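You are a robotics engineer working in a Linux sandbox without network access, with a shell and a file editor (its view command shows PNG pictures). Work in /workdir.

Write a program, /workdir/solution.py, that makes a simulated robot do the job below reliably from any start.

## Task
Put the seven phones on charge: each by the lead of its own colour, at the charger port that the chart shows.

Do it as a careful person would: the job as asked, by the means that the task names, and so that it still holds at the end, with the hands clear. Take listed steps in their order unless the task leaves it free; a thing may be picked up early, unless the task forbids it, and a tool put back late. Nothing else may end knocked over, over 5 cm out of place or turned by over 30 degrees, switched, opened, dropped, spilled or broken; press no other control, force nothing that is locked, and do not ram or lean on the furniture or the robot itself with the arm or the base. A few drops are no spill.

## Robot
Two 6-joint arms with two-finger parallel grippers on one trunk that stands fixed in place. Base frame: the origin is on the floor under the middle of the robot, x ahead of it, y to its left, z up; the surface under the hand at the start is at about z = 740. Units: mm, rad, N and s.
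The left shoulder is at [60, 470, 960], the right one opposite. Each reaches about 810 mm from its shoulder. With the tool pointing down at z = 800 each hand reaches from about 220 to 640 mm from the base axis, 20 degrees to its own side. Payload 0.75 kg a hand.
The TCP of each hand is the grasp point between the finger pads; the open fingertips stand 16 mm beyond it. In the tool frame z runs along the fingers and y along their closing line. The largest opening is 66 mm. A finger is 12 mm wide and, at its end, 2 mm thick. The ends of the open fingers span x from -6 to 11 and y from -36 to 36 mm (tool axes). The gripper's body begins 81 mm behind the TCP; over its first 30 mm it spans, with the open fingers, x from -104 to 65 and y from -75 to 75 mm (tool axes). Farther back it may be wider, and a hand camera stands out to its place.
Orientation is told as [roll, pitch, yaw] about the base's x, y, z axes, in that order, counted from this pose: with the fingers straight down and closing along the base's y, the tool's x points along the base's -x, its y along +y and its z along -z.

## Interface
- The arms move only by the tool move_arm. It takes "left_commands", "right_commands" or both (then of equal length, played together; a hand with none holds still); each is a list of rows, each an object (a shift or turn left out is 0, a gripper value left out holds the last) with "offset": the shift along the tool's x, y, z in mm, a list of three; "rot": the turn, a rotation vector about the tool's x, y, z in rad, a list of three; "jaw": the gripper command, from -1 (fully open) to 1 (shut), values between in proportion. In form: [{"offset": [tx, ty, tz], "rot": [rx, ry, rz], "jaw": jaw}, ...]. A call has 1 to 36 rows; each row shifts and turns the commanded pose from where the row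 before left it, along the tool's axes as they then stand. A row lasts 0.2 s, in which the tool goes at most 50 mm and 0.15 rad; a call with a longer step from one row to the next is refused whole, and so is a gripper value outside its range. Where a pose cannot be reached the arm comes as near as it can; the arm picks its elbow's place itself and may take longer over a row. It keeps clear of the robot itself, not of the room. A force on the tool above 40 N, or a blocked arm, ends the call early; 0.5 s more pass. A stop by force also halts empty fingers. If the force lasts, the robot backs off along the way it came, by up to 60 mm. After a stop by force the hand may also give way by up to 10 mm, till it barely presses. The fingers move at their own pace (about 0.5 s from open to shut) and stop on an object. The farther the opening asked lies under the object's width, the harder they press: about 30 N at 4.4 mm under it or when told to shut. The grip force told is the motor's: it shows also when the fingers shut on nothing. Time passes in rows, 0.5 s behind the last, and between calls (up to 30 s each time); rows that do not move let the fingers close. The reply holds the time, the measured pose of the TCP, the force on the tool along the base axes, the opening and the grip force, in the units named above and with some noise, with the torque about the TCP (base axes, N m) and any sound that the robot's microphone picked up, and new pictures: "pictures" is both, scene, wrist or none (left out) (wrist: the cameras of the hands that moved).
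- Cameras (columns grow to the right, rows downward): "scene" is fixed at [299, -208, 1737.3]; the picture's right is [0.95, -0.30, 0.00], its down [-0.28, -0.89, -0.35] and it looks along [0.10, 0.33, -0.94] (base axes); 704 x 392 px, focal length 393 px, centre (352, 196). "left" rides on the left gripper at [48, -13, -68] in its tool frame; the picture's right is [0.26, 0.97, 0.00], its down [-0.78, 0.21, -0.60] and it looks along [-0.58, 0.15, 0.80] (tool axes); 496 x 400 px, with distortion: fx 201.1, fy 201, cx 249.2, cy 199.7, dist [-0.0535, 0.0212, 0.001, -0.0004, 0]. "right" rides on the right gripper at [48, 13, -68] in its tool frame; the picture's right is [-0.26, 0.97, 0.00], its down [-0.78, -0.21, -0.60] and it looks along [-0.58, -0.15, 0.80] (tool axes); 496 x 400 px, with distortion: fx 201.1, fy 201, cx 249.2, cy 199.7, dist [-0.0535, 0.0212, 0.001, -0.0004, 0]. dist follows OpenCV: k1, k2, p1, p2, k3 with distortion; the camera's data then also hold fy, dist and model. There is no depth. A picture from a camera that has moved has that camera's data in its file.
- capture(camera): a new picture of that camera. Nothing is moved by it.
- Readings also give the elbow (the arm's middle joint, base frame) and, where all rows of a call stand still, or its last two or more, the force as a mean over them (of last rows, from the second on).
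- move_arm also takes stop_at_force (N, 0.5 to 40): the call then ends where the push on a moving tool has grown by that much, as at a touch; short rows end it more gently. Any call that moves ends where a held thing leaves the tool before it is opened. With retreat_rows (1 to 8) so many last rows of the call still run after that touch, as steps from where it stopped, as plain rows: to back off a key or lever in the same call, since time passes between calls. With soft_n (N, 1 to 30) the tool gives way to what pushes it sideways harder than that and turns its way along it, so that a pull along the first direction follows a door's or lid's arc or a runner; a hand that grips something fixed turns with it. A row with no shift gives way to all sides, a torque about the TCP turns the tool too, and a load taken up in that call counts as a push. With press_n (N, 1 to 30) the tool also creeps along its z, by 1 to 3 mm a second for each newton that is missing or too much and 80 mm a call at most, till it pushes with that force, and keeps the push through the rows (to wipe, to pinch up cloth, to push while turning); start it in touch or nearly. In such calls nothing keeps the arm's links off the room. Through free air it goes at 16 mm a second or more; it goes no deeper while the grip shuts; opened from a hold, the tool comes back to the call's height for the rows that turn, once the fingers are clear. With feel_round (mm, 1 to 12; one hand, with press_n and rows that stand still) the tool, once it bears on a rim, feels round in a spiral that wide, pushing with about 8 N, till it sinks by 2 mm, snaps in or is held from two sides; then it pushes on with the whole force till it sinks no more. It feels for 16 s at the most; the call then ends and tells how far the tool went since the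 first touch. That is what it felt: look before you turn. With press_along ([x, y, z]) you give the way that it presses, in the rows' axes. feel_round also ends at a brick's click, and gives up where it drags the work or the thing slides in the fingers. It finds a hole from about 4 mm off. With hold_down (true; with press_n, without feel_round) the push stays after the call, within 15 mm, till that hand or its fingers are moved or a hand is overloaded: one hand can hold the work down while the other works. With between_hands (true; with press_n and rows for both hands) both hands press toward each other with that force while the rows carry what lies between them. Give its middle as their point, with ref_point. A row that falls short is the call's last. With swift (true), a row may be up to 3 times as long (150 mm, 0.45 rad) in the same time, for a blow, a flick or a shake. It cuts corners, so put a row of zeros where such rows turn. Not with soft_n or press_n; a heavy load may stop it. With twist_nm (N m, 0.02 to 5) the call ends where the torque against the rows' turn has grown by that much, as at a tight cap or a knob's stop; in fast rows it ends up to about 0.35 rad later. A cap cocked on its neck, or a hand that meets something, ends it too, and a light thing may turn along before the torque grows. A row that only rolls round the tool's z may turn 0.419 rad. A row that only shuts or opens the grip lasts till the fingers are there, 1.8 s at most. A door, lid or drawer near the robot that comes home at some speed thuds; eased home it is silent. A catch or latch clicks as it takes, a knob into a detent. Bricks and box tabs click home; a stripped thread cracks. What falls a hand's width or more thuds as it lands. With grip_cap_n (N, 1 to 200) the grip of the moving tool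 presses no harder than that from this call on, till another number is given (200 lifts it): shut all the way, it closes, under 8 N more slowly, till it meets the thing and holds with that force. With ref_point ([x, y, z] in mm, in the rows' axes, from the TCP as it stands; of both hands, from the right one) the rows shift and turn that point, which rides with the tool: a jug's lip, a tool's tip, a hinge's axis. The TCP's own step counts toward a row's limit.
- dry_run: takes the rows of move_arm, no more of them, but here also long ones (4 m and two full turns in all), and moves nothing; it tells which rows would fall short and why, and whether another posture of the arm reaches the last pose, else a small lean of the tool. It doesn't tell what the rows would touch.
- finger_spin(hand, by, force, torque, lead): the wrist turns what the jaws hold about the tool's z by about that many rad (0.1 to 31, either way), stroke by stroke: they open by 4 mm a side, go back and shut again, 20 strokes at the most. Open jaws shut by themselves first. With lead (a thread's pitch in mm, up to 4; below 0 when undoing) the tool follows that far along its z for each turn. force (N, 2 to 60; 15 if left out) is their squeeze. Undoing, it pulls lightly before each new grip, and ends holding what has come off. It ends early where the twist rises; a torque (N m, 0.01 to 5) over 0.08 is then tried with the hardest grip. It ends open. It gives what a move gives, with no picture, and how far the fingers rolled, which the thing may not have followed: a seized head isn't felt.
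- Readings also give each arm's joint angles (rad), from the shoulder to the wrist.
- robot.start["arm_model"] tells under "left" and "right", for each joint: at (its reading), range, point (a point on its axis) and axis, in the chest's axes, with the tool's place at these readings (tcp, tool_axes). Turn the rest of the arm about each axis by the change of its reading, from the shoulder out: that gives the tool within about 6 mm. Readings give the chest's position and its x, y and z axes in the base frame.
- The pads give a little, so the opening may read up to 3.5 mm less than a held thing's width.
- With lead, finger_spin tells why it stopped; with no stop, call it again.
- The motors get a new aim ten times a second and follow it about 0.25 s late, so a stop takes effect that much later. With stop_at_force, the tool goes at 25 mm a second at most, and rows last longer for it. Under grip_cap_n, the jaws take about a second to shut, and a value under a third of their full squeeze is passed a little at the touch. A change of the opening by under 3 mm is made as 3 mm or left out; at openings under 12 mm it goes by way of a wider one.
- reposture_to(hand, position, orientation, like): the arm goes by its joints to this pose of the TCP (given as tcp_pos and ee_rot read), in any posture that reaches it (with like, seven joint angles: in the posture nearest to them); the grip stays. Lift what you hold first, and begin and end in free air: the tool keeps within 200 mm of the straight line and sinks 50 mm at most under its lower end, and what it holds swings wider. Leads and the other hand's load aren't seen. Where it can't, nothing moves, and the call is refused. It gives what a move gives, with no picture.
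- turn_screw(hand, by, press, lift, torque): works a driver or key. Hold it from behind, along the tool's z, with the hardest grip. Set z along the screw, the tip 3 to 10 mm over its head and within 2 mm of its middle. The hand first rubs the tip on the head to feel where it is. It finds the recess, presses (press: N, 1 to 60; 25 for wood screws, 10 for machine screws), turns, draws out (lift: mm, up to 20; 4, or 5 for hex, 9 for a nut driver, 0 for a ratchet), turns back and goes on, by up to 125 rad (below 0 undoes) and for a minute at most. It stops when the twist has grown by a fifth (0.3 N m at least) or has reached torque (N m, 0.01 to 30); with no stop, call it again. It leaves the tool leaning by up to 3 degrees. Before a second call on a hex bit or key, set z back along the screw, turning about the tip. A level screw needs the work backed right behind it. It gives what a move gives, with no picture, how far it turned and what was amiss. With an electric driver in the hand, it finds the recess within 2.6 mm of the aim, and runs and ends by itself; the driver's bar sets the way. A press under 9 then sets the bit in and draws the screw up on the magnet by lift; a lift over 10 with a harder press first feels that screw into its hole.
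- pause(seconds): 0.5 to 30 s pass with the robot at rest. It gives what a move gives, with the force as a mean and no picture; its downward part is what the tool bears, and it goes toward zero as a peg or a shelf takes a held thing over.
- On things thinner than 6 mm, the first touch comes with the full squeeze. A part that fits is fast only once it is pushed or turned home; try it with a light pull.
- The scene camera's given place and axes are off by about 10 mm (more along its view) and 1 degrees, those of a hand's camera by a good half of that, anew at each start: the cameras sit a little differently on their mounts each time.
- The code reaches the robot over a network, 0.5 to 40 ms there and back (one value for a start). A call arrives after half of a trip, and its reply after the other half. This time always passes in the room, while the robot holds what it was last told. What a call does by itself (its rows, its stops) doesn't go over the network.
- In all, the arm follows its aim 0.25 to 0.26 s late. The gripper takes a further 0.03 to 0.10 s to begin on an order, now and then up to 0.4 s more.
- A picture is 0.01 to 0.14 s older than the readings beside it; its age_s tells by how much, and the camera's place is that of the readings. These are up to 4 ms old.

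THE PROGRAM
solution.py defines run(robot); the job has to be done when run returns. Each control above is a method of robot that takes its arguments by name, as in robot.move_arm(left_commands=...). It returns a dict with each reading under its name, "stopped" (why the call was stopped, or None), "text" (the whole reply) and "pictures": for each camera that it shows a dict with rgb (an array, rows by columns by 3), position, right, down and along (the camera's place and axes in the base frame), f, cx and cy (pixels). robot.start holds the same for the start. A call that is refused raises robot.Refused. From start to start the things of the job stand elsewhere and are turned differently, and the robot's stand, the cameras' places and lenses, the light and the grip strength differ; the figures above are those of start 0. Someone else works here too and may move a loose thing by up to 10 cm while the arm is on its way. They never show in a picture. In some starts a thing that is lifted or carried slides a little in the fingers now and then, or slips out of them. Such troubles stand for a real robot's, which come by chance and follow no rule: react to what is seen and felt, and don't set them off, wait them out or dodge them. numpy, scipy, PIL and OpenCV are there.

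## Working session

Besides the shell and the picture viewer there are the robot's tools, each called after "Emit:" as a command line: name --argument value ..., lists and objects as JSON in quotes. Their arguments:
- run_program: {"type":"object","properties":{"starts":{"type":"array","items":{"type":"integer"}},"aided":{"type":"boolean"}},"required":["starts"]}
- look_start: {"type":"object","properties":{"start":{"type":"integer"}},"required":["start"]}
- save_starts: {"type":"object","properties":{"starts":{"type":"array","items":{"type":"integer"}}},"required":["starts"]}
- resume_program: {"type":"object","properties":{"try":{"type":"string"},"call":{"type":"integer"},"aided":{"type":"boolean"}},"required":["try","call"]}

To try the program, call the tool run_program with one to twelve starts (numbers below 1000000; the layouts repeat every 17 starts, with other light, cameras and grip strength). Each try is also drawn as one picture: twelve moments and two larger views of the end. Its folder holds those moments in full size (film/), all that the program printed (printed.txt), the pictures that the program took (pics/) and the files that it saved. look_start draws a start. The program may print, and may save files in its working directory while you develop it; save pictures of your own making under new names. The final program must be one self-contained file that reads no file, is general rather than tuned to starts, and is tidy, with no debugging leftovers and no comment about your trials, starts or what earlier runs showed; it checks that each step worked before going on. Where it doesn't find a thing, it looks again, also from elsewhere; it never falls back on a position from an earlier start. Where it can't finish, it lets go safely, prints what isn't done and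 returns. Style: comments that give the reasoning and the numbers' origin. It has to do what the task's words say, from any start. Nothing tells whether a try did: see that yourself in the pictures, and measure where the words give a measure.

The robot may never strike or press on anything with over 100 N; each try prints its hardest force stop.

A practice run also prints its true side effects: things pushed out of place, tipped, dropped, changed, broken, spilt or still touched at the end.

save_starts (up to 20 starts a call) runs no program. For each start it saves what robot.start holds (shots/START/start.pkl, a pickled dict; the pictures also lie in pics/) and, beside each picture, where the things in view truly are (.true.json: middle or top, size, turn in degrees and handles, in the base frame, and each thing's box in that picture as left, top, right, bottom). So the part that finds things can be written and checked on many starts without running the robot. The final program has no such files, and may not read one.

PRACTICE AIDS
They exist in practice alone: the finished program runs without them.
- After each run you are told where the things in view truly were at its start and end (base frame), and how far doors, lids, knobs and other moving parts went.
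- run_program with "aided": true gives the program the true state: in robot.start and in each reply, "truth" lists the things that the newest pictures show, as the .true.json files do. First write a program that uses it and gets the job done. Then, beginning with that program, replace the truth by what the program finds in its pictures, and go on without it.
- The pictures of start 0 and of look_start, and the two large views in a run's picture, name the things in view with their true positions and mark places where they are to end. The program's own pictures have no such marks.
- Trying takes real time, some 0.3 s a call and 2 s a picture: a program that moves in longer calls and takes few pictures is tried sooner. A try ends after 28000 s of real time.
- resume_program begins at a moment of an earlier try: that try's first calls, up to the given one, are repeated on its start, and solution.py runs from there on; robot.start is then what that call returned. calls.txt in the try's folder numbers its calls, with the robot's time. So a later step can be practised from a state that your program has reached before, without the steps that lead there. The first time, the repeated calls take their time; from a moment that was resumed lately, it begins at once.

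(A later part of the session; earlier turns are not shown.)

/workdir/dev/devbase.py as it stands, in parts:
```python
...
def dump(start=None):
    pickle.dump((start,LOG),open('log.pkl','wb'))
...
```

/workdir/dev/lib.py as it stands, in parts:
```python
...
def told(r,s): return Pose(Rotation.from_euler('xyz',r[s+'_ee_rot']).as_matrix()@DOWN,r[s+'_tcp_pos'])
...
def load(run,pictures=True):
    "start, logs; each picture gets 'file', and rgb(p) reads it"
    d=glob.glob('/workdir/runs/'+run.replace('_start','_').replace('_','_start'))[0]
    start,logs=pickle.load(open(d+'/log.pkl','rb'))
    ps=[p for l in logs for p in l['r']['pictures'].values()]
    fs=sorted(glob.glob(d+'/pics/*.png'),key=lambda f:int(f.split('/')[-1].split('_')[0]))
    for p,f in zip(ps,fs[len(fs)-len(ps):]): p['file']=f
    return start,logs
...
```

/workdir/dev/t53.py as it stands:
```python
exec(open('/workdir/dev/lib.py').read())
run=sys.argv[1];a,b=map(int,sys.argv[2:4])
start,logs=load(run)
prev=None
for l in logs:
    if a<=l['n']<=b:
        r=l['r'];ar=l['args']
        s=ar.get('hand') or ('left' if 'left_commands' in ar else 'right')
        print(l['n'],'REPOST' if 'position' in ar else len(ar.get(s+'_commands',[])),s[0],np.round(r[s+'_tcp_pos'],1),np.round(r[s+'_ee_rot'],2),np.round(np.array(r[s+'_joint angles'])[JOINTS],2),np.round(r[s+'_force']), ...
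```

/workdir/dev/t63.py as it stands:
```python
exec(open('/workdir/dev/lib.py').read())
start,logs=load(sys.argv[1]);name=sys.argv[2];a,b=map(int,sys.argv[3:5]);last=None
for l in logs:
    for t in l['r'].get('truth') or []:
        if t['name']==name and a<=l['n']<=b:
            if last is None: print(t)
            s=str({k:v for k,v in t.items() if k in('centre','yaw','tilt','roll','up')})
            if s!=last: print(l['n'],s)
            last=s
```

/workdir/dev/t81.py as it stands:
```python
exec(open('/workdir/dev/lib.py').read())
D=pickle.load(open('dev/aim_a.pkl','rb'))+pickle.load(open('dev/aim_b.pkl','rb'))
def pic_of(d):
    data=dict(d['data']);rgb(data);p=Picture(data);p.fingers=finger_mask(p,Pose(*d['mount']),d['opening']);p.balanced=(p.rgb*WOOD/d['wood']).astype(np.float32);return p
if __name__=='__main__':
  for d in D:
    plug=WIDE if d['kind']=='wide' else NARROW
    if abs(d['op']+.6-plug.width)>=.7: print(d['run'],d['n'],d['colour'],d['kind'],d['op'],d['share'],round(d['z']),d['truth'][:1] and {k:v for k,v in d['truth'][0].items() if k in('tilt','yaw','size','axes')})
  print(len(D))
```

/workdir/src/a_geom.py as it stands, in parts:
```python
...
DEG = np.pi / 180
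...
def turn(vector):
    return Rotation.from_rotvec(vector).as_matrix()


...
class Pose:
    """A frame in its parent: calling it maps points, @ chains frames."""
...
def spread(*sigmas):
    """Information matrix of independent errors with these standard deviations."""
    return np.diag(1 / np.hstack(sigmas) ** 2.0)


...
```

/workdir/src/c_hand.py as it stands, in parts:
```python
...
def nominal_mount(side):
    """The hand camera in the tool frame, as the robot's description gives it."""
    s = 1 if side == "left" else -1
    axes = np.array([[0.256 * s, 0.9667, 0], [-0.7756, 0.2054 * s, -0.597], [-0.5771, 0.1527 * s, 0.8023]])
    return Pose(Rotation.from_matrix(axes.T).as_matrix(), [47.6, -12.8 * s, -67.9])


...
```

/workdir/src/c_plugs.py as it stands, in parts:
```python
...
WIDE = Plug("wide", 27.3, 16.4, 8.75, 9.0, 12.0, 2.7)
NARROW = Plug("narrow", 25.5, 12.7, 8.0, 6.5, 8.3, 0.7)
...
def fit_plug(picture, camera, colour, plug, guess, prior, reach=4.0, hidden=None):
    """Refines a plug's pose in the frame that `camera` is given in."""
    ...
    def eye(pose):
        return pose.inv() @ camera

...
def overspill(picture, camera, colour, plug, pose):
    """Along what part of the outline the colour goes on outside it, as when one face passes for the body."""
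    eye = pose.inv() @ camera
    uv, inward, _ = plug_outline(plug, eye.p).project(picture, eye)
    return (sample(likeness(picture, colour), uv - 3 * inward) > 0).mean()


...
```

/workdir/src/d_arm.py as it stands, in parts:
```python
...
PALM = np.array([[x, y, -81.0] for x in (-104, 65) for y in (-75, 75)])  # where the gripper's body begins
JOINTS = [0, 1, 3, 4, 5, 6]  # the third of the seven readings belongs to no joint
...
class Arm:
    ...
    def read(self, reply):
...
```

```bash
cd /workdir; cat > dev/t82.py <<'EOF'
__name__='x';exec(open('/workdir/dev/t81.py').read())
part=int(sys.argv[1]);out=[]
for i,d in enumerate(D):
    if i%2!=part and part<2: continue
    plug=WIDE if d['kind']=='wide' else NARROW
    p=pic_of(d);cam=Pose(*d['cam']);base=Pose(turn(d['heading']*Z),d['p']);res=[]
    for roll in (0,35,-35,65,-65,90):
        h=(plug.width*abs(np.sin(roll*DEG))+plug.height*abs(np.cos(roll*DEG)))/2-.4*(0<abs(roll)<90)
        ray=cam.p-base.p
        g=Pose(base.R@turn(roll*DEG*X),base.p+ray*(h-base.p[2])/ray[2])
        R=np.kron(np.eye(2),base.R)
        prior=R@spread(4,4,1.5,15*DEG,5*DEG,8*DEG)@R.T
        f=fit_plug(p,cam,d['colour'],plug,g,prior,7)
        r=np.arctan2(f.pose.R[2,1],f.pose.R[2,2])/DEG
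        res.append((roll,f.share,overspill(p,cam,d['colour'],plug,f.pose),r,f.pose.R,f.pose.p,len(f.seated)))
    out.append((i,res))
pickle.dump(out,open('dev/roll_%d.pkl'%part,'wb'))
EOF
(python dev/t82.py 0 & python dev/t82.py 1; wait); cat > dev/t83.py <<'EOF'
__name__='x';exec(open('/workdir/dev/t81.py').read())
R=dict(pickle.load(open('dev/roll_0.pkl','rb'))+pickle.load(open('dev/roll_1.pkl','rb')))
ims=[];fl=[]
for i,d in enumerate(D):
    plug=WIDE if d['kind']=='wide' else NARROW;w=d['op']+.6
    kind='flat' if abs(w-plug.width)<.7 else 'edge' if 0<w-plug.width<2 else 'side' if abs(w+.5-plug.height)<1 else None
    res=R[i];b=max(res,key=lambda r:r[1]-r[2])
    if kind=='flat':
        fl.append(b[3])
        if abs(b[3])<15: continue
    if kind is None: continue
    print(d['run'],d['n'],d['colour'][:3],d['kind'][0],kind,round(d['z']),'best %4.0f %.2f %.2f | flat %4.0f %.2f %.2f'%(b[3],b[1],b[2],res[0][3],res[0][1],res[0][2]),' next',*['%4.0f %.2f'%(r[3],r[1]-r[2]) for r in sorted(res,key=lambda r:r[2]-r[1]) if abs((r[3]-b[3]+90)%180-90)>25][:1])
print(len(fl),np.percentile(np.abs(fl),[50,90,99]))
EOF
python dev/t83.py
```

```text
033_106 71 red n flat 39 best   75 0.76 0.03 | flat    3 0.64 0.00  next  -51 0.68
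033_106 205 gre n side 71 best   88 1.00 0.00 | flat   -8 0.54 0.01  next   -8 0.52
033_106 206 gre n side 35 best  -91 0.94 0.00 | flat   -2 0.52 0.00  next    3 0.56
033_106 275 gre n edge 74 best   52 1.00 0.00 | flat   -8 0.81 0.00  next   -8 0.81
033_106 276 gre n edge 39 best   50 0.97 0.00 | flat   -6 0.78 0.00  next   -6 0.78
033_106 321 gre n side 75 best   59 0.97 0.00 | flat   -3 0.78 0.00  next   -3 0.78
033_106 322 gre n side 40 best   57 1.00 0.00 | flat   -8 0.72 0.03  next   -8 0.69
033_106 337 gre n side 76 best   61 0.98 0.00 | flat   -2 0.78 0.01  next   -2 0.77
033_106 338 gre n side 40 best   60 0.98 0.00 | flat   -1 0.73 0.00  next   -1 0.73
033_106 467 pur w edge 75 best  -21 0.95 0.00 | flat  -21 0.95 0.00  next   46 0.70
033_106 468 pur w edge 40 best  -25 0.89 0.00 | flat  -23 0.88 0.00  next   21 0.69
033_106 481 pur w edge 71 best  -40 0.94 0.00 | flat   -8 0.64 0.09  next   11 0.62
033_106 482 pur w edge 38 best  -42 0.95 0.00 | flat   -4 0.59 0.17  next   16 0.46
033_106 502 pur w edge 75 best  -32 1.00 0.00 | flat  -32 0.99 0.00  next   16 0.63
033_106 503 pur w edge 39 best  -31 0.92 0.00 | flat  -31 0.92 0.00  next   20 0.61
033_106 519 pur w edge 76 best  -23 0.95 0.00 | flat   -1 0.72 0.01  next   31 0.58
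033_106 520 pur w edge 44 best  -23 0.88 0.00 | flat   -3 0.74 0.02  next   21 0.63
033_106 533 pur w edge 77 best  -27 0.89 0.00 | flat   10 0.56 0.11  next   21 0.60
033_106 534 pur w edge 44 best  -27 0.96 0.00 | flat   10 0.68 0.11  next   19 0.59
033_106 1137 gre w edge 68 best  -19 0.90 0.00 | flat  -19 0.90 0.00  next   55 0.34
033_106 1138 gre w edge 33 best  -22 0.83 0.00 | flat  -21 0.75 0.00  next    9 0.43
033_106 1263 gre w edge 70 best  -14 0.86 0.00 | flat  -14 0.74 0.00  next  -40 0.47
033_106 1264 gre w edge 37 best  -15 0.75 0.00 | flat  -15 0.75 0.00  next  -42 0.46
033_106 1397 gre w edge 74 best  -32 0.94 0.00 | flat  -32 0.94 0.00  next   12 0.78
033_106 1398 gre w edge 40 best  -36 0.97 0.00 | flat  -14 0.74 0.00  next   14 0.70
033_106 1416 gre w edge 76 best  -37 0.96 0.00 | flat  -26 0.79 0.00  next   12 0.71
033_106 1417 gre w edge 42 best  -37 0.96 0.00 | flat   -6 0.64 0.05  next   14 0.61
033_106 1457 gre w side 76 best  -45 0.97 0.00 | flat    8 0.72 0.10  next    8 0.62
033_106 1458 gre w side 42 best  -46 0.97 0.00 | flat   13 0.64 0.14  next   13 0.50
033_110 778 blu w edge 73 best  -17 1.00 0.00 | flat  -17 1.00 0.00  next   12 0.71
033_110 779 blu w edge 38 best  -17 1.00 0.00 | flat  -17 1.00 0.00  next   27 0.68
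033_111 81 blu n flat 39 best   41 0.82 0.00 | flat   -2 0.76 0.00  next   -2 0.76
033_111 1154 pur n side 74 best   81 1.00 0.00 | flat  -14 0.55 0.01  next  -14 0.54
033_111 1155 pur n side 37 best  -93 0.74 0.00 | flat   -5 0.59 0.00  next    4 0.60
033_111 1182 pur n side 73 best   89 0.95 0.00 | flat    1 0.60 0.00  next    1 0.60
033_111 1183 pur n side 38 best  -90 0.67 0.00 | flat    1 0.56 0.00  next    1 0.56
033_124 458 pur w edge 76 best   20 0.93 0.00 | flat   20 0.89 0.00  next  -27 0.58
033_124 459 pur w edge 40 best   20 0.94 0.00 | flat   20 0.71 0.00  next  -12 0.38
033_125 233 whi n side 84 best   90 1.00 0.03 | flat   -8 0.65 0.04  next   -8 0.61
033_125 234 whi n side 47 best   90 1.00 0.00 | flat   -7 0.49 0.03  next   -7 0.46
033_132 45 red w edge 73 best    1 0.99 0.00 | flat    1 0.99 0.00  next  -36 0.70
033_132 46 red w edge 41 best    0 0.95 0.00 | flat    0 0.95 0.00  next  -40 0.59
031_106 514 gre w flat 72 best   34 0.46 0.18 | flat   -1 0.49 0.33  next  -16 0.24
031_106 679 gre w flat 74 best  -26 0.69 0.08 | flat    2 0.48 0.13  next   24 0.52
031_106 969 gre w flat 76 best   34 0.61 0.08 | flat   -8 0.54 0.13  next   -6 0.45
031_106 1069 gre w flat 40 best   89 0.91 0.46 | flat   -5 0.51 0.13  next   -5 0.38
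031_111 377 pur w side 75 best  -13 0.70 0.05 | flat  -13 0.70 0.05  next  -68 0.47
031_111 378 pur w side 40 best  -11 0.61 0.05 | flat  -11 0.61 0.05  next  -68 0.35
031_111 420 pur w side 73 best  -88 0.53 0.00 | flat    6 0.22 0.04  next    6 0.18
031_111 421 pur w side 42 best  -85 0.55 0.00 | flat  -23 0.44 0.08  next   66 0.41
031_111 448 pur w side 76 best  -81 1.00 0.00 | flat   -7 0.28 0.03  next   72 0.42
031_111 449 pur w side 42 best  -81 0.95 0.00 | flat  -23 0.48 0.11  next  -23 0.37
031_111 467 pur w side 76 best  -72 1.00 0.00 | flat  -10 0.56 0.03  next  -10 0.53
031_111 468 pur w side 40 best  -74 1.00 0.00 | flat  -13 0.67 0.15  next  -13 0.52
031_111 833 pur w side 75 best  -94 0.53 0.03 | flat   12 0.25 0.04  next   12 0.20
031_111 834 pur w side 39 best   99 0.95 0.00 | flat   12 0.46 0.17  next   12 0.29
031_111 854 pur w side 76 best  -94 0.53 0.04 | flat   12 0.25 0.04  next   12 0.20
031_111 855 pur w side 42 best  -92 0.68 0.01 | flat   15 0.07 0.12  next   15 -0.05
031_111 923 pur w side 72 best  -67 1.00 0.00 | flat   -2 0.63 0.04  next   -2 0.59
031_111 924 pur w side 37 best  -68 0.95 0.00 | flat   -8 0.64 0.06  next   -8 0.58
031_111 1033 pur w side 75 best  -76 0.56 0.00 | flat   19 0.26 0.16  next   19 0.10
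031_111 1034 pur w side 39 best   94 0.67 0.08 | flat   -6 0.35 0.21  next   14 0.23
031_111 1095 pur w side 86 best   83 0.69 0.07 | flat   -4 0.26 0.23  next  -44 0.12
031_111 1096 pur w side 51 best   80 0.79 0.07 | flat   -4 0.31 0.20  next  -22 0.17
031_111 1167 pur w side 69 best   91 0.99 0.00 | flat    3 0.46 0.03  next    3 0.43
031_111 1168 pur w side 37 best   96 0.93 0.00 | flat    9 0.32 0.03  next    9 0.33
031_111 1198 pur w side 88 best   75 0.65 0.00 | flat  -10 0.59 0.02  next  -10 0.56
031_111 1199 pur w side 50 best  -86 0.90 0.00 | flat  -13 0.48 0.02  next    3 0.49
031_111 1230 pur w side 87 best   77 0.73 0.00 | flat   -5 0.52 0.02  next  -29 0.55
031_111 1231 pur w side 50 best  -86 0.94 0.00 | flat   -5 0.60 0.01  next   -5 0.59
031_114 930 pur n side 72 best  -59 0.51 0.16 | flat   22 0.27 0.22  next   43 0.19
031_114 931 pur n side 37 best   87 0.45 0.26 | flat   19 0.27 0.30  next  -58 0.11
031_114 959 pur n side 67 best   96 0.90 0.00 | flat   10 0.54 0.00  next   10 0.54
031_114 960 pur n side 35 best  -79 0.61 0.08 | flat    7 0.51 0.00  next    7 0.51
031_115 43 red w edge 74 best    2 1.00 0.00 | flat   -0 0.96 0.00  next  -43 0.65
031_115 44 red w edge 40 best    0 0.96 0.00 | flat    0 0.96 0.00  next  -43 0.61
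031_117 320 yel w side 74 best  -59 0.56 0.01 | flat  -18 0.28 0.06  next   93 0.46
031_117 321 yel w side 41 best  -47 0.38 0.22 | flat    3 0.05 0.40  next   95 -0.17
031_117 346 yel w side 76 best   92 0.89 0.00 | flat   -3 0.37 0.19  next   23 0.25
031_117 347 yel w side 40 best   95 0.77 0.00 | flat   -3 0.43 0.15  next   -3 0.28
031_117 367 yel w side 74 best   68 0.99 0.00 | flat    2 0.54 0.12  next    2 0.42
031_117 368 yel w side 37 best   70 0.96 0.00 | flat    2 0.63 0.23  next    2 0.41
031_117 381 yel w side 73 best   69 1.00 0.00 | flat   10 0.37 0.05  next  -50 0.39
031_117 382 yel w side 37 best   71 0.91 0.00 | flat   10 0.59 0.16  next   10 0.43
031_117 422 yel w side 72 best   75 1.00 0.00 | flat   -0 0.38 0.14  next  -64 0.38
031_117 423 yel w side 37 best   74 0.95 0.00 | flat    4 0.44 0.23  next  -72 0.24
031_117 438 yel w side 74 best   60 1.00 0.00 | flat    5 0.69 0.07  next    5 0.62
031_117 439 yel w side 38 best   60 0.89 0.00 | flat    1 0.58 0.22  next    1 0.37
031_117 696 yel w side 74 best   75 0.95 0.00 | flat   -1 0.35 0.03  next  -66 0.44
031_117 697 yel w side 40 best   74 0.99 0.00 | flat    6 0.43 0.17  next  -73 0.27
031_117 843 whi n side 72 best   90 1.00 0.02 | flat    4 0.61 0.03  next    5 0.59
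031_117 844 whi n side 35 best   90 1.00 0.00 | flat   -0 0.28 0.03  next   -2 0.50
031_117 871 whi n side 70 best   90 1.00 0.02 | flat   10 0.48 0.04  next   53 0.44
031_117 872 whi n side 36 best  -90 1.00 0.00 | flat   -2 0.45 0.00  next   -2 0.45
031_117 898 whi n edge 76 best  -34 0.92 0.00 | flat  -34 0.92 0.00  next   26 0.70
031_117 899 whi n edge 40 best  -37 0.94 0.01 | flat    0 0.75 0.04  next   19 0.72
031_117 1028 yel w side 72 best   88 0.95 0.00 | flat   -7 0.57 0.04  next   -7 0.53
031_117 1029 yel w side 36 best   88 0.89 0.00 | flat   -8 0.51 0.04  next   -8 0.46
031_117 1056 yel w side 72 best   82 0.88 0.00 | flat   -1 0.46 0.02  next  -72 0.45
031_117 1057 yel w side 39 best   82 0.92 0.00 | flat   -4 0.38 0.24  next   38 0.15
031_117 1144 yel w side 72 best   81 1.00 0.00 | flat   -2 0.22 0.04  next  -73 0.49
031_117 1145 yel w side 38 best   81 0.95 0.00 | flat    4 0.04 0.26  next  -68 0.36
031_117 1163 yel w side 73 best   81 0.90 0.00 | flat    3 0.37 0.03  next    3 0.34
031_117 1164 yel w side 39 best   80 0.90 0.00 | flat    7 0.11 0.18  next  -68 0.37
031_117 1204 yel w side 74 best   74 1.00 0.00 | flat    2 0.37 0.15  next  -59 0.34
031_117 1205 yel w side 39 best   73 0.96 0.00 | flat   -5 0.41 0.23  next  -54 0.31
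031_117 1223 yel w side 74 best   76 0.90 0.00 | flat    5 0.10 0.04  next  -67 0.41
031_117 1224 yel w side 39 best   75 0.90 0.00 | flat    2 0.42 0.24  next  -74 0.36
031_117 1264 yel w side 73 best   78 1.00 0.00 | flat    4 0.30 0.03  next  -54 0.36
031_117 1265 yel w side 39 best   78 1.00 0.00 | flat   -1 0.48 0.22  next   11 0.29
031_117 1290 yel w side 74 best   65 0.95 0.00 | flat    9 0.69 0.02  next    9 0.67
031_117 1291 yel w side 38 best   67 0.92 0.00 | flat    5 0.64 0.20  next    5 0.44
031_117 1306 yel w side 73 best   67 1.00 0.00 | flat   11 0.60 0.12  next   11 0.49
031_117 1307 yel w side 38 best   67 0.90 0.00 | flat    3 0.60 0.23  next    3 0.38
031_117 1347 yel w side 74 best   64 1.00 0.00 | flat    7 0.67 0.12  next    7 0.55
031_117 1348 yel w side 40 best   64 1.00 0.00 | flat  -24 0.65 0.26  next  -24 0.39
031_117 1363 yel w side 75 best   64 1.00 0.00 | flat   -0 0.59 0.11  next   -0 0.49
031_117 1364 yel w side 40 best   64 0.95 0.00 | flat   -6 0.65 0.23  next   -6 0.42
031_117 1390 yel w side 74 best   67 1.00 0.00 | flat   13 0.69 0.11  next   13 0.58
031_117 1391 yel w side 40 best   70 0.89 0.00 | flat   -2 0.62 0.25  next  -45 0.44
031_127 364 whi w flat 73 best  -16 0.77 0.13 | flat   -7 0.65 0.13  next   42 0.59
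031_13 47 red w edge 76 best   -1 0.95 0.00 | flat   -1 0.95 0.00  next  -40 0.69
031_13 48 red w edge 41 best   -1 0.99 0.00 | flat   -1 0.99 0.00  next  -42 0.61
031_13 320 pur n flat 39 best   41 0.69 0.00 | flat    3 0.57 0.00  next    3 0.57
296 [ 1.12  3.93 40.72]
```

```bash
cd /workdir; ls runs/033_start113/ | grep -v job | tr '\n' ' '; ls runs/033_start113/film; python -c "
import cv2,glob,numpy as np
fs=sorted(glob.glob('runs/033_start113/film/*'));print([cv2.imread(f).shape for f in fs[:2]])
ims=[cv2.imread(f) for f in fs[2:8]]
cv2.imwrite('v/a.png',np.vstack([np.hstack(ims[i:i+2]) for i in (0,2,4)]))"
```

```text
calls.txt film film.png log.pkl mos notes.txt over pics printed.txt snaps solution.py 00_0s.png
01_50s.png
02_88s.png
03_144s.png
04_208s.png
05_319s.png
06_441s.png
07_645s.png
08_755s.png
09_929s.png
10_1087s.png
11_1292s.png
[(400, 640, 3), (400, 640, 3)]
```

View /workdir/v/a.png

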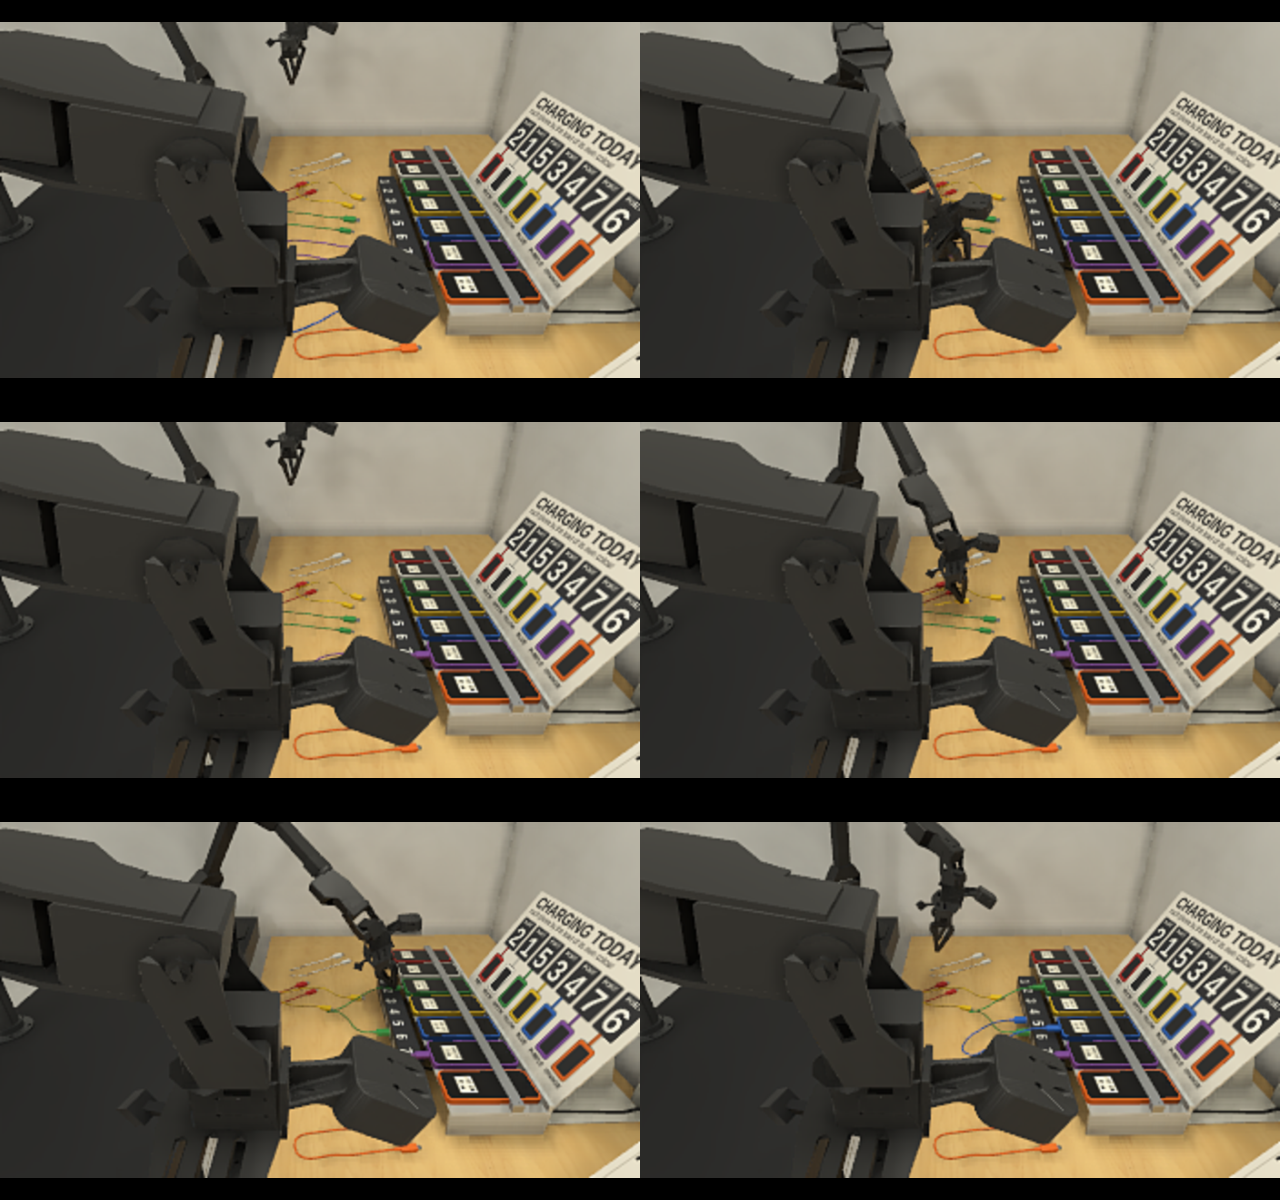

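```bash
cd /workdir; cat dev/t71.py; python dev/t71.py 2>&1 | tail -20; cat dev/t72.py | head -30; grep -n "^#\(11[0-9]\|12[0-4]\) " runs/033_start111/notes.txt | cut -c1-150
```

```text
exec(open('/workdir/dev/lib.py').read())
import re
for d in sorted(glob.glob('/workdir/runs/03[0-9]_start*')):
    if not os.path.exists(d+'/log.pkl') or not os.path.exists(d+'/notes.txt'): continue
    ns=[(int(m[1]),m[2]) for m in re.finditer(r'#(\d+) TROUBLE the (left|right) hand stopped short',open(d+'/notes.txt').read())]
    if not ns: continue
    try: start,logs=pickle.load(open(d+'/log.pkl','rb'))
    except Exception: continue
    for n,s in ns:
        l=next(l for l in logs if l['n']==n);r=l['r'];t=told(r,s)
        prev=[x for x in logs if x['n']<n and s+'_commands' in x['args']][-1]
        cmd=told(prev['r'],s)
        for row in l['args'][s+'_commands']: cmd=cmd@Pose(turn(np.array(row.get('rot',[0,0,0]))),row.get('offset',[0,0,0]))
        print(d[-12:],n,s,'at',t.p.round(),'z',t.R[:,2].round(2),'x',t.R[:,0].round(2),'short',(cmd.minus(t)*SC).round(),'F',np.round(r[s+'_force']),'cam',t(nominal_mount(s).p).round(),'palm',t(PALM)[:,0].min().round(),np.round(np.array(r[s+'_joint angles'])[JOINTS]/DEG),r[s+'_elbow'],extra(r)[:1])
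031_start111 998 right at [268. -55. 838.] z [ 0.18 -0.52 -0.83] x [-0.4   0.73 -0.55] short [ 4. 10. 27.  2. -0.  0.] F [-0.  2. -4.] cam [248.  21. 867.] palm 160.0 [ 72.  49.  61. -20.  97. 137.] [144.1, -217.0, 1110.0] ['stops so far: 2, the hardest at 42 N']
031_start114 1292 right at [335. -10. 762.] z [ 0.07 -0.01 -1.  ] x [-1.    0.03 -0.07] short [-52.  15. -12.  -2.   3.   3.] F [17.  4.  0.] cam [283.   5. 826.] palm 262.0 [61. 50. 69. -5. 59. 64.] [192.1, -236.1, 1107.1] ['heard: pop, pop']
031_start114 1296 right at [422.  21. 823.] z [ 0.5  -0.03 -0.87] x [-0.87 -0.1  -0.49] short [ -2.  -6. -14.  -1.  -0.  -0.] F [ -6. -12.   1.] cam [346.  31. 858.] palm 320.0 [ 62.  54.  54. -31.  62.  69.] [189.9, -224.9, 1090.0] ['stops so far: 6, the hardest at 40 N']
/031_start13 529 right at [367.  57. 768.] z [ 0.49 -0.05 -0.87] x [-0.86  0.12 -0.49] short [-26.  12.  -9.   0.   1.   1.] F [  3. -12.   4.] cam [294.  78. 804.] palm 261.0 [ 69.  63.  48. -32.  65.  89.] [167.2, -195.9, 1045.1] ['stops so far: 2, the hardest at 40 N']
032_start100 260 left at [221. 441. 831.] z [-0.04 -0.01 -1.  ] x [-0.2  -0.98  0.01] short [-12.   2. -28.  -0.  -0.  -0.] F [ 0. -0.  2.] cam [226. 392. 899.] palm 138.0 [  9. -14. 156.   1.  40.  87.] [44.0, 472.9, 1265.0] ['stops so far: 1, the hardest at 40 N']
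033_start111 123 right at [244. -16. 818.] z [-0.06 -0.48 -0.87] x [ 0.02  0.88 -0.48] short [ 5.  6. 18.  2. -1.  0.] F [-1. -1. -4.] cam [262.  58. 854.] palm 172.0 [ 70.  61.  41.  -6. 106. 162.] [156.9, -196.0, 1056.1] []
033_start111 138 right at [250. -18. 822.] z [-0.07 -0.46 -0.89] x [ 0.04  0.89 -0.46] short [ 8.  5. 19.  2. -1.  0.] F [ 0.  1. -4.] cam [270.  55. 859.] palm 177.0 [ 69.  59.  43.  -6. 105. 162.] [160.9, -199.9, 1063.1] []
033_start111 153 right at [254. -15. 823.] z [-0.06 -0.46 -0.89] x [ 0.03  0.89 -0.46] short [ 8.  4. 19.  2. -1. -0.] F [ 0.  0. -4.] cam [272.  58. 861.] palm 180.0 [ 69.  60.  41.  -6. 106. 162.] [161.9, -199.2, 1057.0] []
033_start114 460 left at [357. 112. 766.] z [ 0.51  0.04 -0.86] x [-0.86 -0.07 -0.51] short [-25. -20.  -4.  -1.   1.  -4.] F [15. -2. -2.] cam [283.  93. 800.] palm 254.0 [ 62.  36. 105. -50.  37. 106.] [165.8, 272.9, 1169.0] ['stops so far: 2, the hardest at 40 N']
033_start117 259 left at [536. 268. 800.] z [ 0.57 -0.03 -0.82] x [-0.82  0.   -0.57] short [-19.  26. -39.   2.   5.   3.] F [11. -8. 16.] cam [458. 257. 829.] palm 435.0 [ 28.  32. 105. -53.  18.  75.] [242.9, 371.1, 1183.9] ['stops so far: 1, the hardest at 45 N']
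exec(open('/workdir/dev/lib.py').read())
rows=[]
for d in sorted(glob.glob('/workdir/runs/03[0-3]_start*')):
    if not os.path.exists(d+'/log.pkl'): continue
    start,logs=pickle.load(open(d+'/log.pkl','rb'))
    for l in logs:
        for s in('left','right'):
            if s+'_commands' in l['args']:
                q=np.array(l['r'][s+'_joint angles'])[JOINTS]/DEG
                if q[4]>88: rows.append((d[-12:],l['n'],s,q.round(),l['r'][s+'_tcp_pos']))
print(Chain(start,'right').limits/DEG)
for r in rows: print(*r)
90:#112   aim 0.99 66 [ 1.2   0.39 -1.39 -0.08  1.05  0.39] [-280.17 -118.66    3.03]
91:#113   aim 0.94 63 [-0.99 -2.81 -1.03 -3.57  1.46  1.56] [-281.15 -121.48    2.  ]
92:#114   down 11 [ 1.99  4.23 12.18  1.3  -0.37 -1.22] [1.9 4.6 5.8]
93:#115   down 7.50 [ 1.88  4.01 12.46  1.2  -0.36 -1.22] [0.3 2.7 5.4]
94:#116   down 4 [ 1.89  3.92 12.46  1.19 -0.36 -1.22] [0.  2.1 6.1]
95:#117   down 0.70 [ 1.89  3.92 12.56  1.19 -0.36 -1.22] [0.5 2.4 5.9]
96:#117   SIDESTEP 3 0.00 0.00
97:#119   down 11 [ 3.63  7.82 25.45  0.66 -0.74 -0.1 ] [0.4 0.9 3.2]
98:#120   down 7.50 [ 2.73  4.6  14.02  0.63 -0.63  0.01] [0.  1.3 4.7]
99:#121   down 4 [ 2.83  5.   13.05  0.88 -0.54  0.07] [2.5 7.  5.9]
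100:#122   down 0.70 [ 2.83  5.09 12.95  0.88 -0.55  0.07] [2.1 4.9 7.3]
101:#122   SIDESTEP 4.50 0.00 0.00
102:#123 TROUBLE the right hand stopped short
103:#124 ===== purple narrow 40.56
```

```bash
cd /workdir; python dev/t72.py 2>&1 | awk '{k=$1; if (k!=p || NR<8 || ++c%4==0) print; p=k}' | cut -c1-120 | head -60
```

```text
[[-175.  175.]
 [-104.   70.]
 [   2.  178.]
 [-175.  175.]
 [-105.  126.]
 [-175.  175.]]
s/030_start1 24 left [25. 42. 58. 10. 92. 29.] [496.5, 224.7, 897.2]
s/030_start1 58 right [67. 39. 47.  1. 96. 56.] [260.4, 19.1, 981.5]
/030_start13 51 left [ 49.  41.  45.   6. 100.  46.] [389.8, 65.9, 971.6]
/030_start13 67 left [56. 35. 52. -1. 94. 72.] [350.2, 42.3, 982.8]
030_start137 24 left [26. 41. 59. 10. 91. 30.] [491.5, 220.4, 897.7]
030_start137 49 left [41. 32. 62. 11. 96. 44.] [392.3, 128.2, 968.0]
030_start137 72 left [26. 41. 60. 10. 91. 30.] [490.9, 220.1, 898.6]
/030_start15 24 left [30. 42. 56.  4. 91. 31.] [495.6, 207.0, 900.4]
/030_start15 57 left [57. 30. 62. -1. 92. 30.] [327.8, 63.7, 979.6]
/030_start15 72 left [42. 30. 67.  5. 94. 43.] [396.4, 148.8, 959.5]
s/030_start2 32 left [42. 53. 44.  6. 90. 44.] [459.2, 88.4, 861.7]
/030_start23 33 right [50. 47. 50. 10. 91. 52.] [374.4, -38.4, 895.5]
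s/030_start4 25 left [52. 46. 51.  3. 90. 53.] [376.0, 40.9, 894.3]
s/030_start4 74 left [53. 46. 51.  3. 89. 53.] [375.1, 40.6, 892.0]
s/030_start4 96 left [ 43.  35.  52.  -2.  95. -47.] [442.9, 125.5, 985.4]
s/030_start9 30 left [29. 41. 59.  3. 89. 24.] [494.9, 216.0, 898.3]
031_start103 24 left [26. 44. 54. 10. 94. 29.] [500.9, 216.6, 900.9]
031_start103 54 right [48. 52. 44.  7. 89. 49.] [413.6, -44.9, 871.6]
031_start103 311 left [26. 45. 53. 10. 94. 29.] [504.4, 215.4, 898.2]
031_start103 481 left [26. 43. 55. 10. 93. 29.] [501.2, 216.4, 903.0]
031_start103 737 left [22. 51. 52. 10. 89. 25.] [532.8, 244.8, 843.0]
031_start104 32 left [42. 53. 44.  5. 89. 44.] [460.3, 86.7, 858.9]
031_start104 689 right [27. 54. 44.  5. 89. 30.] [543.6, -207.1, 847.0]
031_start106 42 left [63. 35. 54. -3. 94. 39.] [302.8, 20.4, 976.0]
031_start106 401 left [42. 50. 49.  3. 88. 41.] [455.4, 103.7, 861.0]
031_start106 433 left [39. 54. 45.  3. 90. 39.] [473.6, 118.8, 845.6]
031_start111 24 left [29. 41. 58.  4. 91. 24.] [495.7, 214.0, 904.8]
031_start111 86 left [45. 52. 48.  5. 89. 39.] [430.9, 78.0, 848.0]
031_start111 341 left [28. 38. 63.  4. 88. 23.] [488.4, 222.4, 908.8]
031_start111 434 right [53. 47. 52.  6. 90. 48.] [361.8, -36.8, 878.4]
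031_start111 479 right [ 74.  53.  73. -39.  91.  72.] [297.4, -96.6, 797.1]
031_start111 653 left [29. 41. 58.  4. 91. 23.] [495.4, 213.0, 910.2]
031_start111 827 left [27. 41. 56.  4. 92. 21.] [504.4, 224.5, 908.5]
031_start111 923 right [ 70.  54.  54. -10.  92. 148.] [259.0, -14.2, 813.0]
031_start111 961 left [28. 42. 55.  4. 92. 21.] [502.8, 216.4, 907.0]
031_start111 987 right [ 72.  49.  67. -18.  91. 141.] [262.2, -61.3, 813.4]
031_start111 1000 right [50. 45. 53.  7. 91. 45.] [378.7, -56.4, 894.1]
031_start111 1050 right [51. 46. 52.  7. 89. 46.] [372.0, -44.9, 888.0]
031_start111 1119 right [51. 44. 55.  7. 88. 47.] [368.7, -47.3, 895.3]
031_start111 1188 left [30. 41. 58.  5. 91. 23.] [488.5, 203.3, 906.6]
031_start111 1265 left [31. 42. 58.  5. 90. 24.] [486.2, 198.5, 894.7]
031_start114 25 left [52. 44. 53.  6. 88. 52.] [368.4, 37.7, 896.8]
031_start114 112 right [32. 43. 56.  3. 90. 31.] [493.6, -192.5, 897.3]
031_start114 432 right [ 61.  56.  47. -25.  98. 131.] [379.5, -64.6, 847.4]
031_start114 449 right [ 61.  57.  49. -25.  93. 131.] [379.3, -61.4, 817.0]
031_start114 575 right [31. 42. 57.  3. 89. 30.] [496.2, -195.2, 896.0]
031_start114 978 right [31. 43. 58.  2. 88. 30.] [494.9, -202.9, 888.3]
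031_start114 1100 right [31. 44. 55.  2. 90. 30.] [498.5, -198.2, 890.1]
031_start114 1300 right [31. 45. 55.  2. 89. 31.] [500.7, -200.1, 882.7]
031_start114 1308 right [ 71.  59.  56. -26.  92. 142.] [298.3, -47.7, 774.9]
031_start114 1312 right [ 71.  60.  57. -26.  90. 144.] [295.4, -50.7, 760.8]
031_start115 33 left [53. 49. 45.  6. 91. 50.] [372.7, 21.1, 893.5]
031_start115 167 right [59. 49. 47.  9. 89. 63.] [316.5, 12.2, 881.5]
031_start117 24 left [29. 43. 57.  4. 90. 30.] [500.0, 212.0, 888.4]
```

```bash
cd /workdir; cat > dev/t84.py <<'EOF'
exec(open('/workdir/dev/lib.py').read())
for d in sorted(glob.glob('/workdir/runs/03[0-3]_start*')):
    if not os.path.exists(d+'/log.pkl'): continue
    start,logs=pickle.load(open(d+'/log.pkl','rb'));last=-99
    for i,l in enumerate(logs):
        for s in('left','right'):
            if s+'_commands' in l['args'] and l['args'][s+'_commands'][0].get('jaw')==1.0:
                t=told(l['r'],s);P=t(PALM);k=np.argsort(P[:,0])[:2]
                if t.p[2]<800 and P[:,0].min()<200: print(d[-12:],l['n'],s,t.p.round(),'palm',P[k[0]].round(),P[k[1]].round(),'cam',t(nominal_mount(s).p).round(),np.round(np.array(l['r'][s+'_joint angles'])[JOINTS]/DEG),l['r'][s+'_opening'])
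EOF
python dev/t84.py | cut -c1-190 | head -50; sed -n 88,102p runs/033_start111/notes.txt | cut -c1-120 | head -3; python dev/t53.py 033_111 112 123
```

```text
s/030_start1 49 right [264.  22. 756.] palm [185.  82. 839.] [215. -65. 836.] cam [215.  24. 825.] [67. 51. 69.  1. 60. 55.] 2.2
030_start137 57 right [262.  24. 756.] palm [183.  83. 838.] [215. -64. 836.] cam [213.  26. 824.] [68. 51. 69.  0. 60. 55.] 1.9
/030_start15 79 left [272. 127. 757.] palm [194. 183. 841.] [226.  37. 836.] cam [229. 102. 825.] [ 58.  32. 106.  -1.  44.  71.] 1.5
s/030_start2 63 left [266. 188. 756.] palm [187. 252. 835.] [214. 105. 838.] cam [220. 169. 824.] [ 54.  25. 122.  -0.  32.  64.] 1.5
031_start106 1305 left [314. -20. 759.] palm [195.  13. 793.] [ 250. -126.  791.] cam [247. -61. 790.] [ 74.  58.  59. -35.  70. 110.] 15.9
031_start107 542 right [312.  16. 761.] palm [188.  19. 795.] [ 277. -102.  796.] cam [243. -19. 794.] [ 69.  42.  94. -46.  24.  72.] 11.8
031_start111 934 right [262. -18. 761.] palm [171.  53. 815.] [210. -98. 878.] cam [261.  53. 805.] [ 70.  58.  56. -10.  86. 149.] 7.9
031_start111 1039 left [245.  42. 762.] palm [157.  14. 882.] [195. 154. 797.] cam [250. 118. 796.] [  58.   33.  111.   60.   24. -100.] 7.9
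031_start111 1070 left [280.   5. 760.] palm [188. -33. 841.] [258. 100. 843.] cam [232.  14. 828.] [65. 48. 73.  0. 60. 37.] 1.3
031_start111 1101 right [263.  51. 754.] palm [171.  85. 836.] [234. -72. 838.] cam [259. 101. 821.] [ 69.  58.  54.   1.  69. 136.] 7.9
031_start111 1173 left [251.  92. 760.] palm [167.  66. 853.] [263. 181. 851.] cam [218. 104. 836.] [61. 39. 93.  5. 58. 18.] 7.9
031_start111 1204 right [323.   4. 755.] palm [200.  -5. 789.] [ 301. -116.  796.] cam [258. -37. 789.] [ 66.  42.  95. -41.  21.  58.] 7.9
031_start111 1236 right [319.  -2. 756.] palm [196.   1. 790.] [ 286. -118.  797.] cam [251. -35. 790.] [ 67.  41.  95. -45.  24.  68.] 7.9
031_start114 1117 right [300.  -4. 754.] palm [199.   9. 832.] [ 302. -100.  839.] cam [255. -25. 822.] [64. 50. 70. -3. 61. 21.] 0.0
031_start114 1312 right [295. -51. 761.] palm [185.   9. 784.] [ 237. -115.  885.] cam [273.  26. 787.] [ 71.  60.  57. -26.  90. 144.] 11.9
031_start117 428 left [275. 240. 764.] palm [196. 286. 885.] [202. 141. 798.] cam [289. 165. 798.] [ 57.  34. 110. -18.  64. 161.] 7.9
031_start117 904 left [317.  46. 761.] palm [197.  18. 797.] [260. 154. 800.] cam [243.  66. 796.] [ 67.  37. 104. -53.  26.  87.] 13.9
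031_start117 1150 left [272. 217. 763.] palm [167. 151. 798.] [216. 288. 885.] cam [257. 141. 797.] [ 63.  33. 111. -26.  60. 152.] 7.9
031_start117 1169 left [319. 263. 762.] palm [197. 281. 797.] [269. 150. 796.] cam [258. 215. 794.] [ 57.  26. 130. -58.  38. 137.] 7.9
031_start117 1210 left [290. 222. 763.] palm [181. 165. 799.] [240. 297. 885.] cam [270. 148. 797.] [ 61.  33. 111. -29.  58. 147.] 7.9
031_start117 1270 left [281. 239. 763.] palm [188. 159. 799.] [218. 300. 886.] cam [279. 162. 797.] [ 59.  33. 111. -23.  61. 153.] 7.9
031_start117 1353 left [277. 183. 763.] palm [193.  93. 799.] [207. 238. 886.] cam [282. 106. 797.] [ 62.  39.  98. -18.  70. 156.] 7.9
031_start117 1369 left [312. 232. 762.] palm [190. 225. 798.] [287. 111. 796.] cam [263. 172. 795.] [ 60.  30. 120. -44.  47. 136.] 7.9
031_start117 1396 left [309. 234. 762.] palm [187. 228. 799.] [283. 114. 797.] cam [260. 175. 796.] [ 61.  29. 121. -44.  47. 136.] 7.9
031_start127 281 left [318. 307. 760.] palm [196. 312. 799.] [282. 190. 798.] cam [264. 253. 796.] [ 51.  23. 135. -58.  35. 139.] 15.9
032_start100 310 left [278. 513. 763.] palm [169. 463. 809.] [240. 597. 883.] cam [257. 442. 803.] [ 12.  14. 156. -81.  26. 153.] 16.0
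032_start106 285 right [292.  10. 757.] palm [195. -26. 833.] [254. 132. 839.] cam [260. -31. 822.] [65. 50. 71. -2. 57. -3.] 1.8
032_start114 285 left [293.  91. 757.] palm [192.  92. 836.] [303. -35. 840.] cam [251. 120. 823.] [59. 36. 98. -1. 44. 10.] 1.2
032_start115 330 left [263. 266. 757.] palm [185. 331. 836.] [188. 162. 838.] cam [248. 314. 824.] [ 45.  18. 136.  -1.  25. -43.] 2.4
033_start104 173 left [264. 134. 757.] palm [179.  46. 795.] [189. 195. 875.] cam [269.  59. 795.] [ 66.  43.  90. -16.  72. 160.] 15.7
033_start106 374 left [252.  44. 756.] palm [153.  68. 834.] [236. -56. 833.] cam [217.   5. 821.] [ 67.  41.  90.  -3.  50. 103.] 1.8
033_start106 1114 left [271. 212. 757.] palm [183. 261. 836.] [230. 119. 836.] cam [228. 184. 823.] [ 52.  23. 125.  -3.  31.  73.] 1.3
033_start106 1237 left [282. 394. 758.] palm [183. 380. 838.] [280. 495. 838.] cam [237. 416. 825.] [ 18.  13. 146.   2.  20. -23.] 2.6
033_start106 1403 left [279. 219. 759.] palm [189. 149. 817.] [197. 299. 817.] cam [213. 210. 810.] [ 57.  21. 133. -41.  21.  92.] 17.7
033_start108 60 left [260. 242. 757.] palm [194. 320. 835.] [196. 170. 841.] cam [213. 232. 826.] [ 48.  20. 133.   4.  26.  45.] 1.9
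033_start110 276 left [318. 307. 760.] palm [196. 310. 800.] [284. 189. 796.] cam [265. 252. 795.] [ 51.  24. 134. -57.  36. 138.] 16.0
033_start110 543 left [320.  30. 760.] palm [199.  34. 803.] [287. -88. 799.] cam [268. -25. 797.] [ 69.  53.  68. -28.  71. 117.] 16.0
033_start111 177 left [262.  90. 759.] palm [173.  44. 839.] [233. 182. 843.] cam [213.  95. 827.] [62. 36. 99. -1. 47. 39.] 1.3
033_start111 935 right [275. -53. 759.] palm [157. -68. 807.] [234.  61. 802.] cam [220.  -4. 799.] [ 73.  45.  84. -28.  62. 119.] 11.9
033_start111 1047 right [ 264. -285.  756.] palm [ 170. -258.  839.] [ 244. -409.  840.] cam [ 256. -235.  823.] [ 42.  19. 136.   0.  28. 106.] 0.7
033_start113 452 left [317. 339. 760.] palm [195. 326. 795.] [298. 430. 880.] cam [272. 278. 795.] [ 47.  22. 138. -61.  35. 148.] 16.1
033_start117 520 right [255. -82. 762.] palm [ 156. -110.  838.] [225.  44. 841.] cam [ 221. -120.  828.] [ 65.  34. 101.  -4.  44.   2.] 0.0
033_start117 673 left [267. 128. 762.] palm [196. 176. 888.] [251.  36. 882.] cam [333. 166. 797.] [  46.   39.   99.   32.   61. -133.] 11.9
033_start124 43 left [257. 295. 757.] palm [159. 306. 839.] [265. 200. 843.] cam [233. 256. 828.] [ 40.  16. 141.   7.  23.  78.] 1.4
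033_start124 464 right [299.   7. 763.] palm [177. -13. 795.] [248. 119. 801.] cam [238.  54. 796.] [ 75.  55.  65. -34.  69. 118.] 17.6
033_start124 544 left [256. 166. 759.] palm [178. 228. 839.] [214.  83. 846.] cam [215. 146. 829.] [ 55.  26. 119.   6.  34.  64.] 1.8
033_start125 45 left [230. 222. 763.] palm [150. 325. 839.] [158. 157. 847.] cam [245. 178. 833.] [ 55.  18. 133.   3.  26. 145.] 0.0
#109   hemmed 0 0
#109   grip (9.79 1.38 right 25.00 12)
#112   aim 0.99 66 [ 1.2   0.39 -1.39 -0.08  1.05  0.39] [-280.17 -118.66    3.03]
112 4 r [238.7 -19.2 815.9] [-0.04 -0.47 -1.62] [ 1.23  0.99  0.85 -0.09  1.76  2.86] [0. 2. 2.] 24.1 294.7   
113 4 r [238.8 -18.8 781.7] [-0.04 -0.47 -1.62] [ 1.23  1.05  0.85 -0.09  1.7   2.87] [-0.  0.  2.] 24.1 296.2   
114 4 r [238.2 -20.6 772.6] [-0.04 -0.46 -1.62] [ 1.23  1.04  0.89 -0.09  1.66  2.87] [2. 5. 6.] 24.1 298.0   
115 4 r [238.1 -20.8 772.9] [-0.04 -0.46 -1.62] [ 1.23  1.04  0.89 -0.09  1.66  2.87] [0. 3. 5.] 24.1 299.3   
116 4 r [238.1 -20.9 772.9] [-0.04 -0.46 -1.62] [ 1.23  1.04  0.89 -0.09  1.66  2.87] [0. 2. 6.] 24.1 300.0   
117 4 r [238.1 -20.9 773. ] [-0.04 -0.46 -1.62] [ 1.23  1.04  0.89 -0.09  1.66  2.87] [0. 2. 6.] 24.1 300.8   
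118 4 r [240.9 -22.1 794.7] [-0.04 -0.5  -1.6 ] [ 1.23  1.05  0.82 -0.11  1.76  2.85] [-1. -2. -2.] 24.1 302.1   
119 5 r [242.8 -17.2 785.9] [-0.03 -0.47 -1.6 ] [ 1.23  1.05  0.83 -0.11  1.71  2.85] [0. 1. 3.] 24.1 303.6   
120 4 r [241.9 -20.5 774.5] [-0.04 -0.47 -1.6 ] [ 1.23  1.06  0.86 -0.11  1.68  2.85] [0. 1. 5.] 24.1 304.6   
121 4 r [242.  -20.1 773.5] [-0.04 -0.46 -1.6 ] [ 1.23  1.06  0.87 -0.1   1.67  2.85] [2. 7. 6.] 24.1 305.3   
122 4 r [242.  -20.  773.4] [-0.04 -0.46 -1.6 ] [ 1.23  1.06  0.87 -0.1   1.67  2.85] [2. 5. 7.] 24.1 306.0   
123 6 r [244.  -16.1 818.4] [-0.05 -0.5  -1.6 ] [ 1.23  1.06  0.72 -0.11  1.86  2.83] [-1. -1. -4.] 24.1 307.7   
```

```bash
cd /workdir; python dev/t63.py 033_114 'wide blue plug' 0 900 | tail -22 | cut -c1-200; grep -h "sitting" runs/033_*/notes.txt | awk '{print $6,$7}' | sed 's/\[//' | awk '{print ($1==""?$2:$1)}' | sort -n | head -12 | tr '\n' ' '; grep "sitting" runs/033_start114/notes.txt | cut -c1-160
```

```text
340 {'centre': [491.0, 141.0, 759.0], 'yaw': -90.0, 'tilt': 90}
341 {'centre': [491.0, 140.0, 760.0], 'yaw': -90.0, 'tilt': 90}
342 {'centre': [492.0, 139.0, 760.0], 'yaw': -90.0, 'tilt': 90}
345 {'centre': [493.0, 139.0, 760.0], 'yaw': -90.0, 'tilt': 90}
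346 {'centre': [494.0, 140.0, 760.0], 'yaw': -90.0, 'tilt': 90}
347 {'centre': [495.0, 140.0, 760.0], 'yaw': -90.0, 'tilt': 90}
348 {'centre': [497.0, 140.0, 760.0], 'yaw': -90.0, 'tilt': 90}
349 {'centre': [498.0, 140.0, 760.0], 'yaw': -90.0, 'tilt': 90}
350 {'centre': [500.0, 140.0, 760.0], 'yaw': -90.0, 'tilt': 90}
351 {'centre': [501.0, 140.0, 760.0], 'yaw': -90.0, 'tilt': 90}
352 {'centre': [500.0, 140.0, 760.0], 'yaw': -90.0, 'tilt': 91}
371 {'centre': [500.0, 140.0, 760.0], 'yaw': -90.0, 'tilt': 90}
458 {'centre': [500.0, 139.0, 760.0], 'yaw': -89.0, 'tilt': 90}
460 {'centre': [500.0, 139.0, 760.0], 'yaw': -85.0, 'tilt': 91}
461 {'centre': [499.0, 139.0, 761.0], 'yaw': -85.0, 'tilt': 85}
462 {'centre': [498.0, 138.0, 761.0], 'yaw': -84.0, 'tilt': 84}
463 {'centre': [498.0, 138.0, 761.0], 'yaw': -84.0, 'tilt': 86}
474 {'centre': [498.0, 138.0, 761.0], 'yaw': -84.0, 'tilt': 87}
541 {'centre': [498.0, 138.0, 761.0], 'yaw': -84.0, 'tilt': 88}
571 {'centre': [498.0, 138.0, 760.0], 'yaw': -84.0, 'tilt': 88}
590 {'centre': [498.0, 138.0, 760.0], 'yaw': -84.0, 'tilt': 89}
680 {'centre': [498.0, 138.0, 760.0], 'yaw': -84.0, 'tilt': 90}
-3.58 -3.53 -3.36 -3.23 -2.56 -2.31 -2.21 -2.16 -2.14 -2.08 -2.06 -2.05 #818   sitting orange narrow 0.81 [-0.9   0.01  0.61  0.51  1.79  0.12] None
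#819   sitting purple narrow 0.87 [-2.16  0.02  0.3   0.18  1.85  1.21] None
#820   sitting purple wide 0.99 [-0.71  0.16  0.33 -0.13  0.47 -2.64] None
#822   sitting orange wide 0.90 [-1.04 -0.2   0.67 -1.06  3.96  0.28] None
#823   sitting blue narrow 0.96 [-0.87 -0.07  0.39 -0.31  3.17 -0.81] ([550.0, 56.0, 796.0] -91.00 90)
#824   sitting green wide 0.84 [-0.88 -0.11  0.26  0.92  0.99 -2.11] ([500.0, 94.0, 760.0] -91.00 91)
#825   sitting yellow narrow 1.00 [-0.98 -0.17  0.59  0.2   2.93  0.2 ] ([550.0, 140.0, 795.0] -89.00 90)
#826   sitting blue wide 0.67 [-2.31 -0.61  0.35 -0.39  1.78  5.37] ([498.0, 138.0, 760.0] -84.00 90)
#827   sitting yellow wide 0.80 [-0.91  0.07 -0.09  0.41 -1.72 -0.55] ([500.0, 186.0, 760.0] -90.00 91)
#828   sitting green narrow 0.82 [-0.6   0.01  0.46  0.08  3.51  0.13] ([550.0, 224.0, 796.0] -90.00 86)
#829   sitting red wide 0.74 [-0.75 -0.42  0.41  0.09  2.13 -1.55] ([500.0, 232.0, 760.0] -91.00 91)
#830   sitting white wide 1.00 [-0.57 -0.01  0.39  0.07 -2.68 -0.39] ([500.0, 278.0, 760.0] -90.00 92)
#831   sitting white narrow 0.76 [-0.37 -0.07  0.24 -0.02 -0.82 -0.31] ([550.0, 308.0, 795.0] -90.00 90)
#832   sitting red narrow 0.93 [-0.38 -0.03 -0.12  0.11  1.19 -0.14] ([550.0, 392.0, 796.0] -90.00 88)
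```

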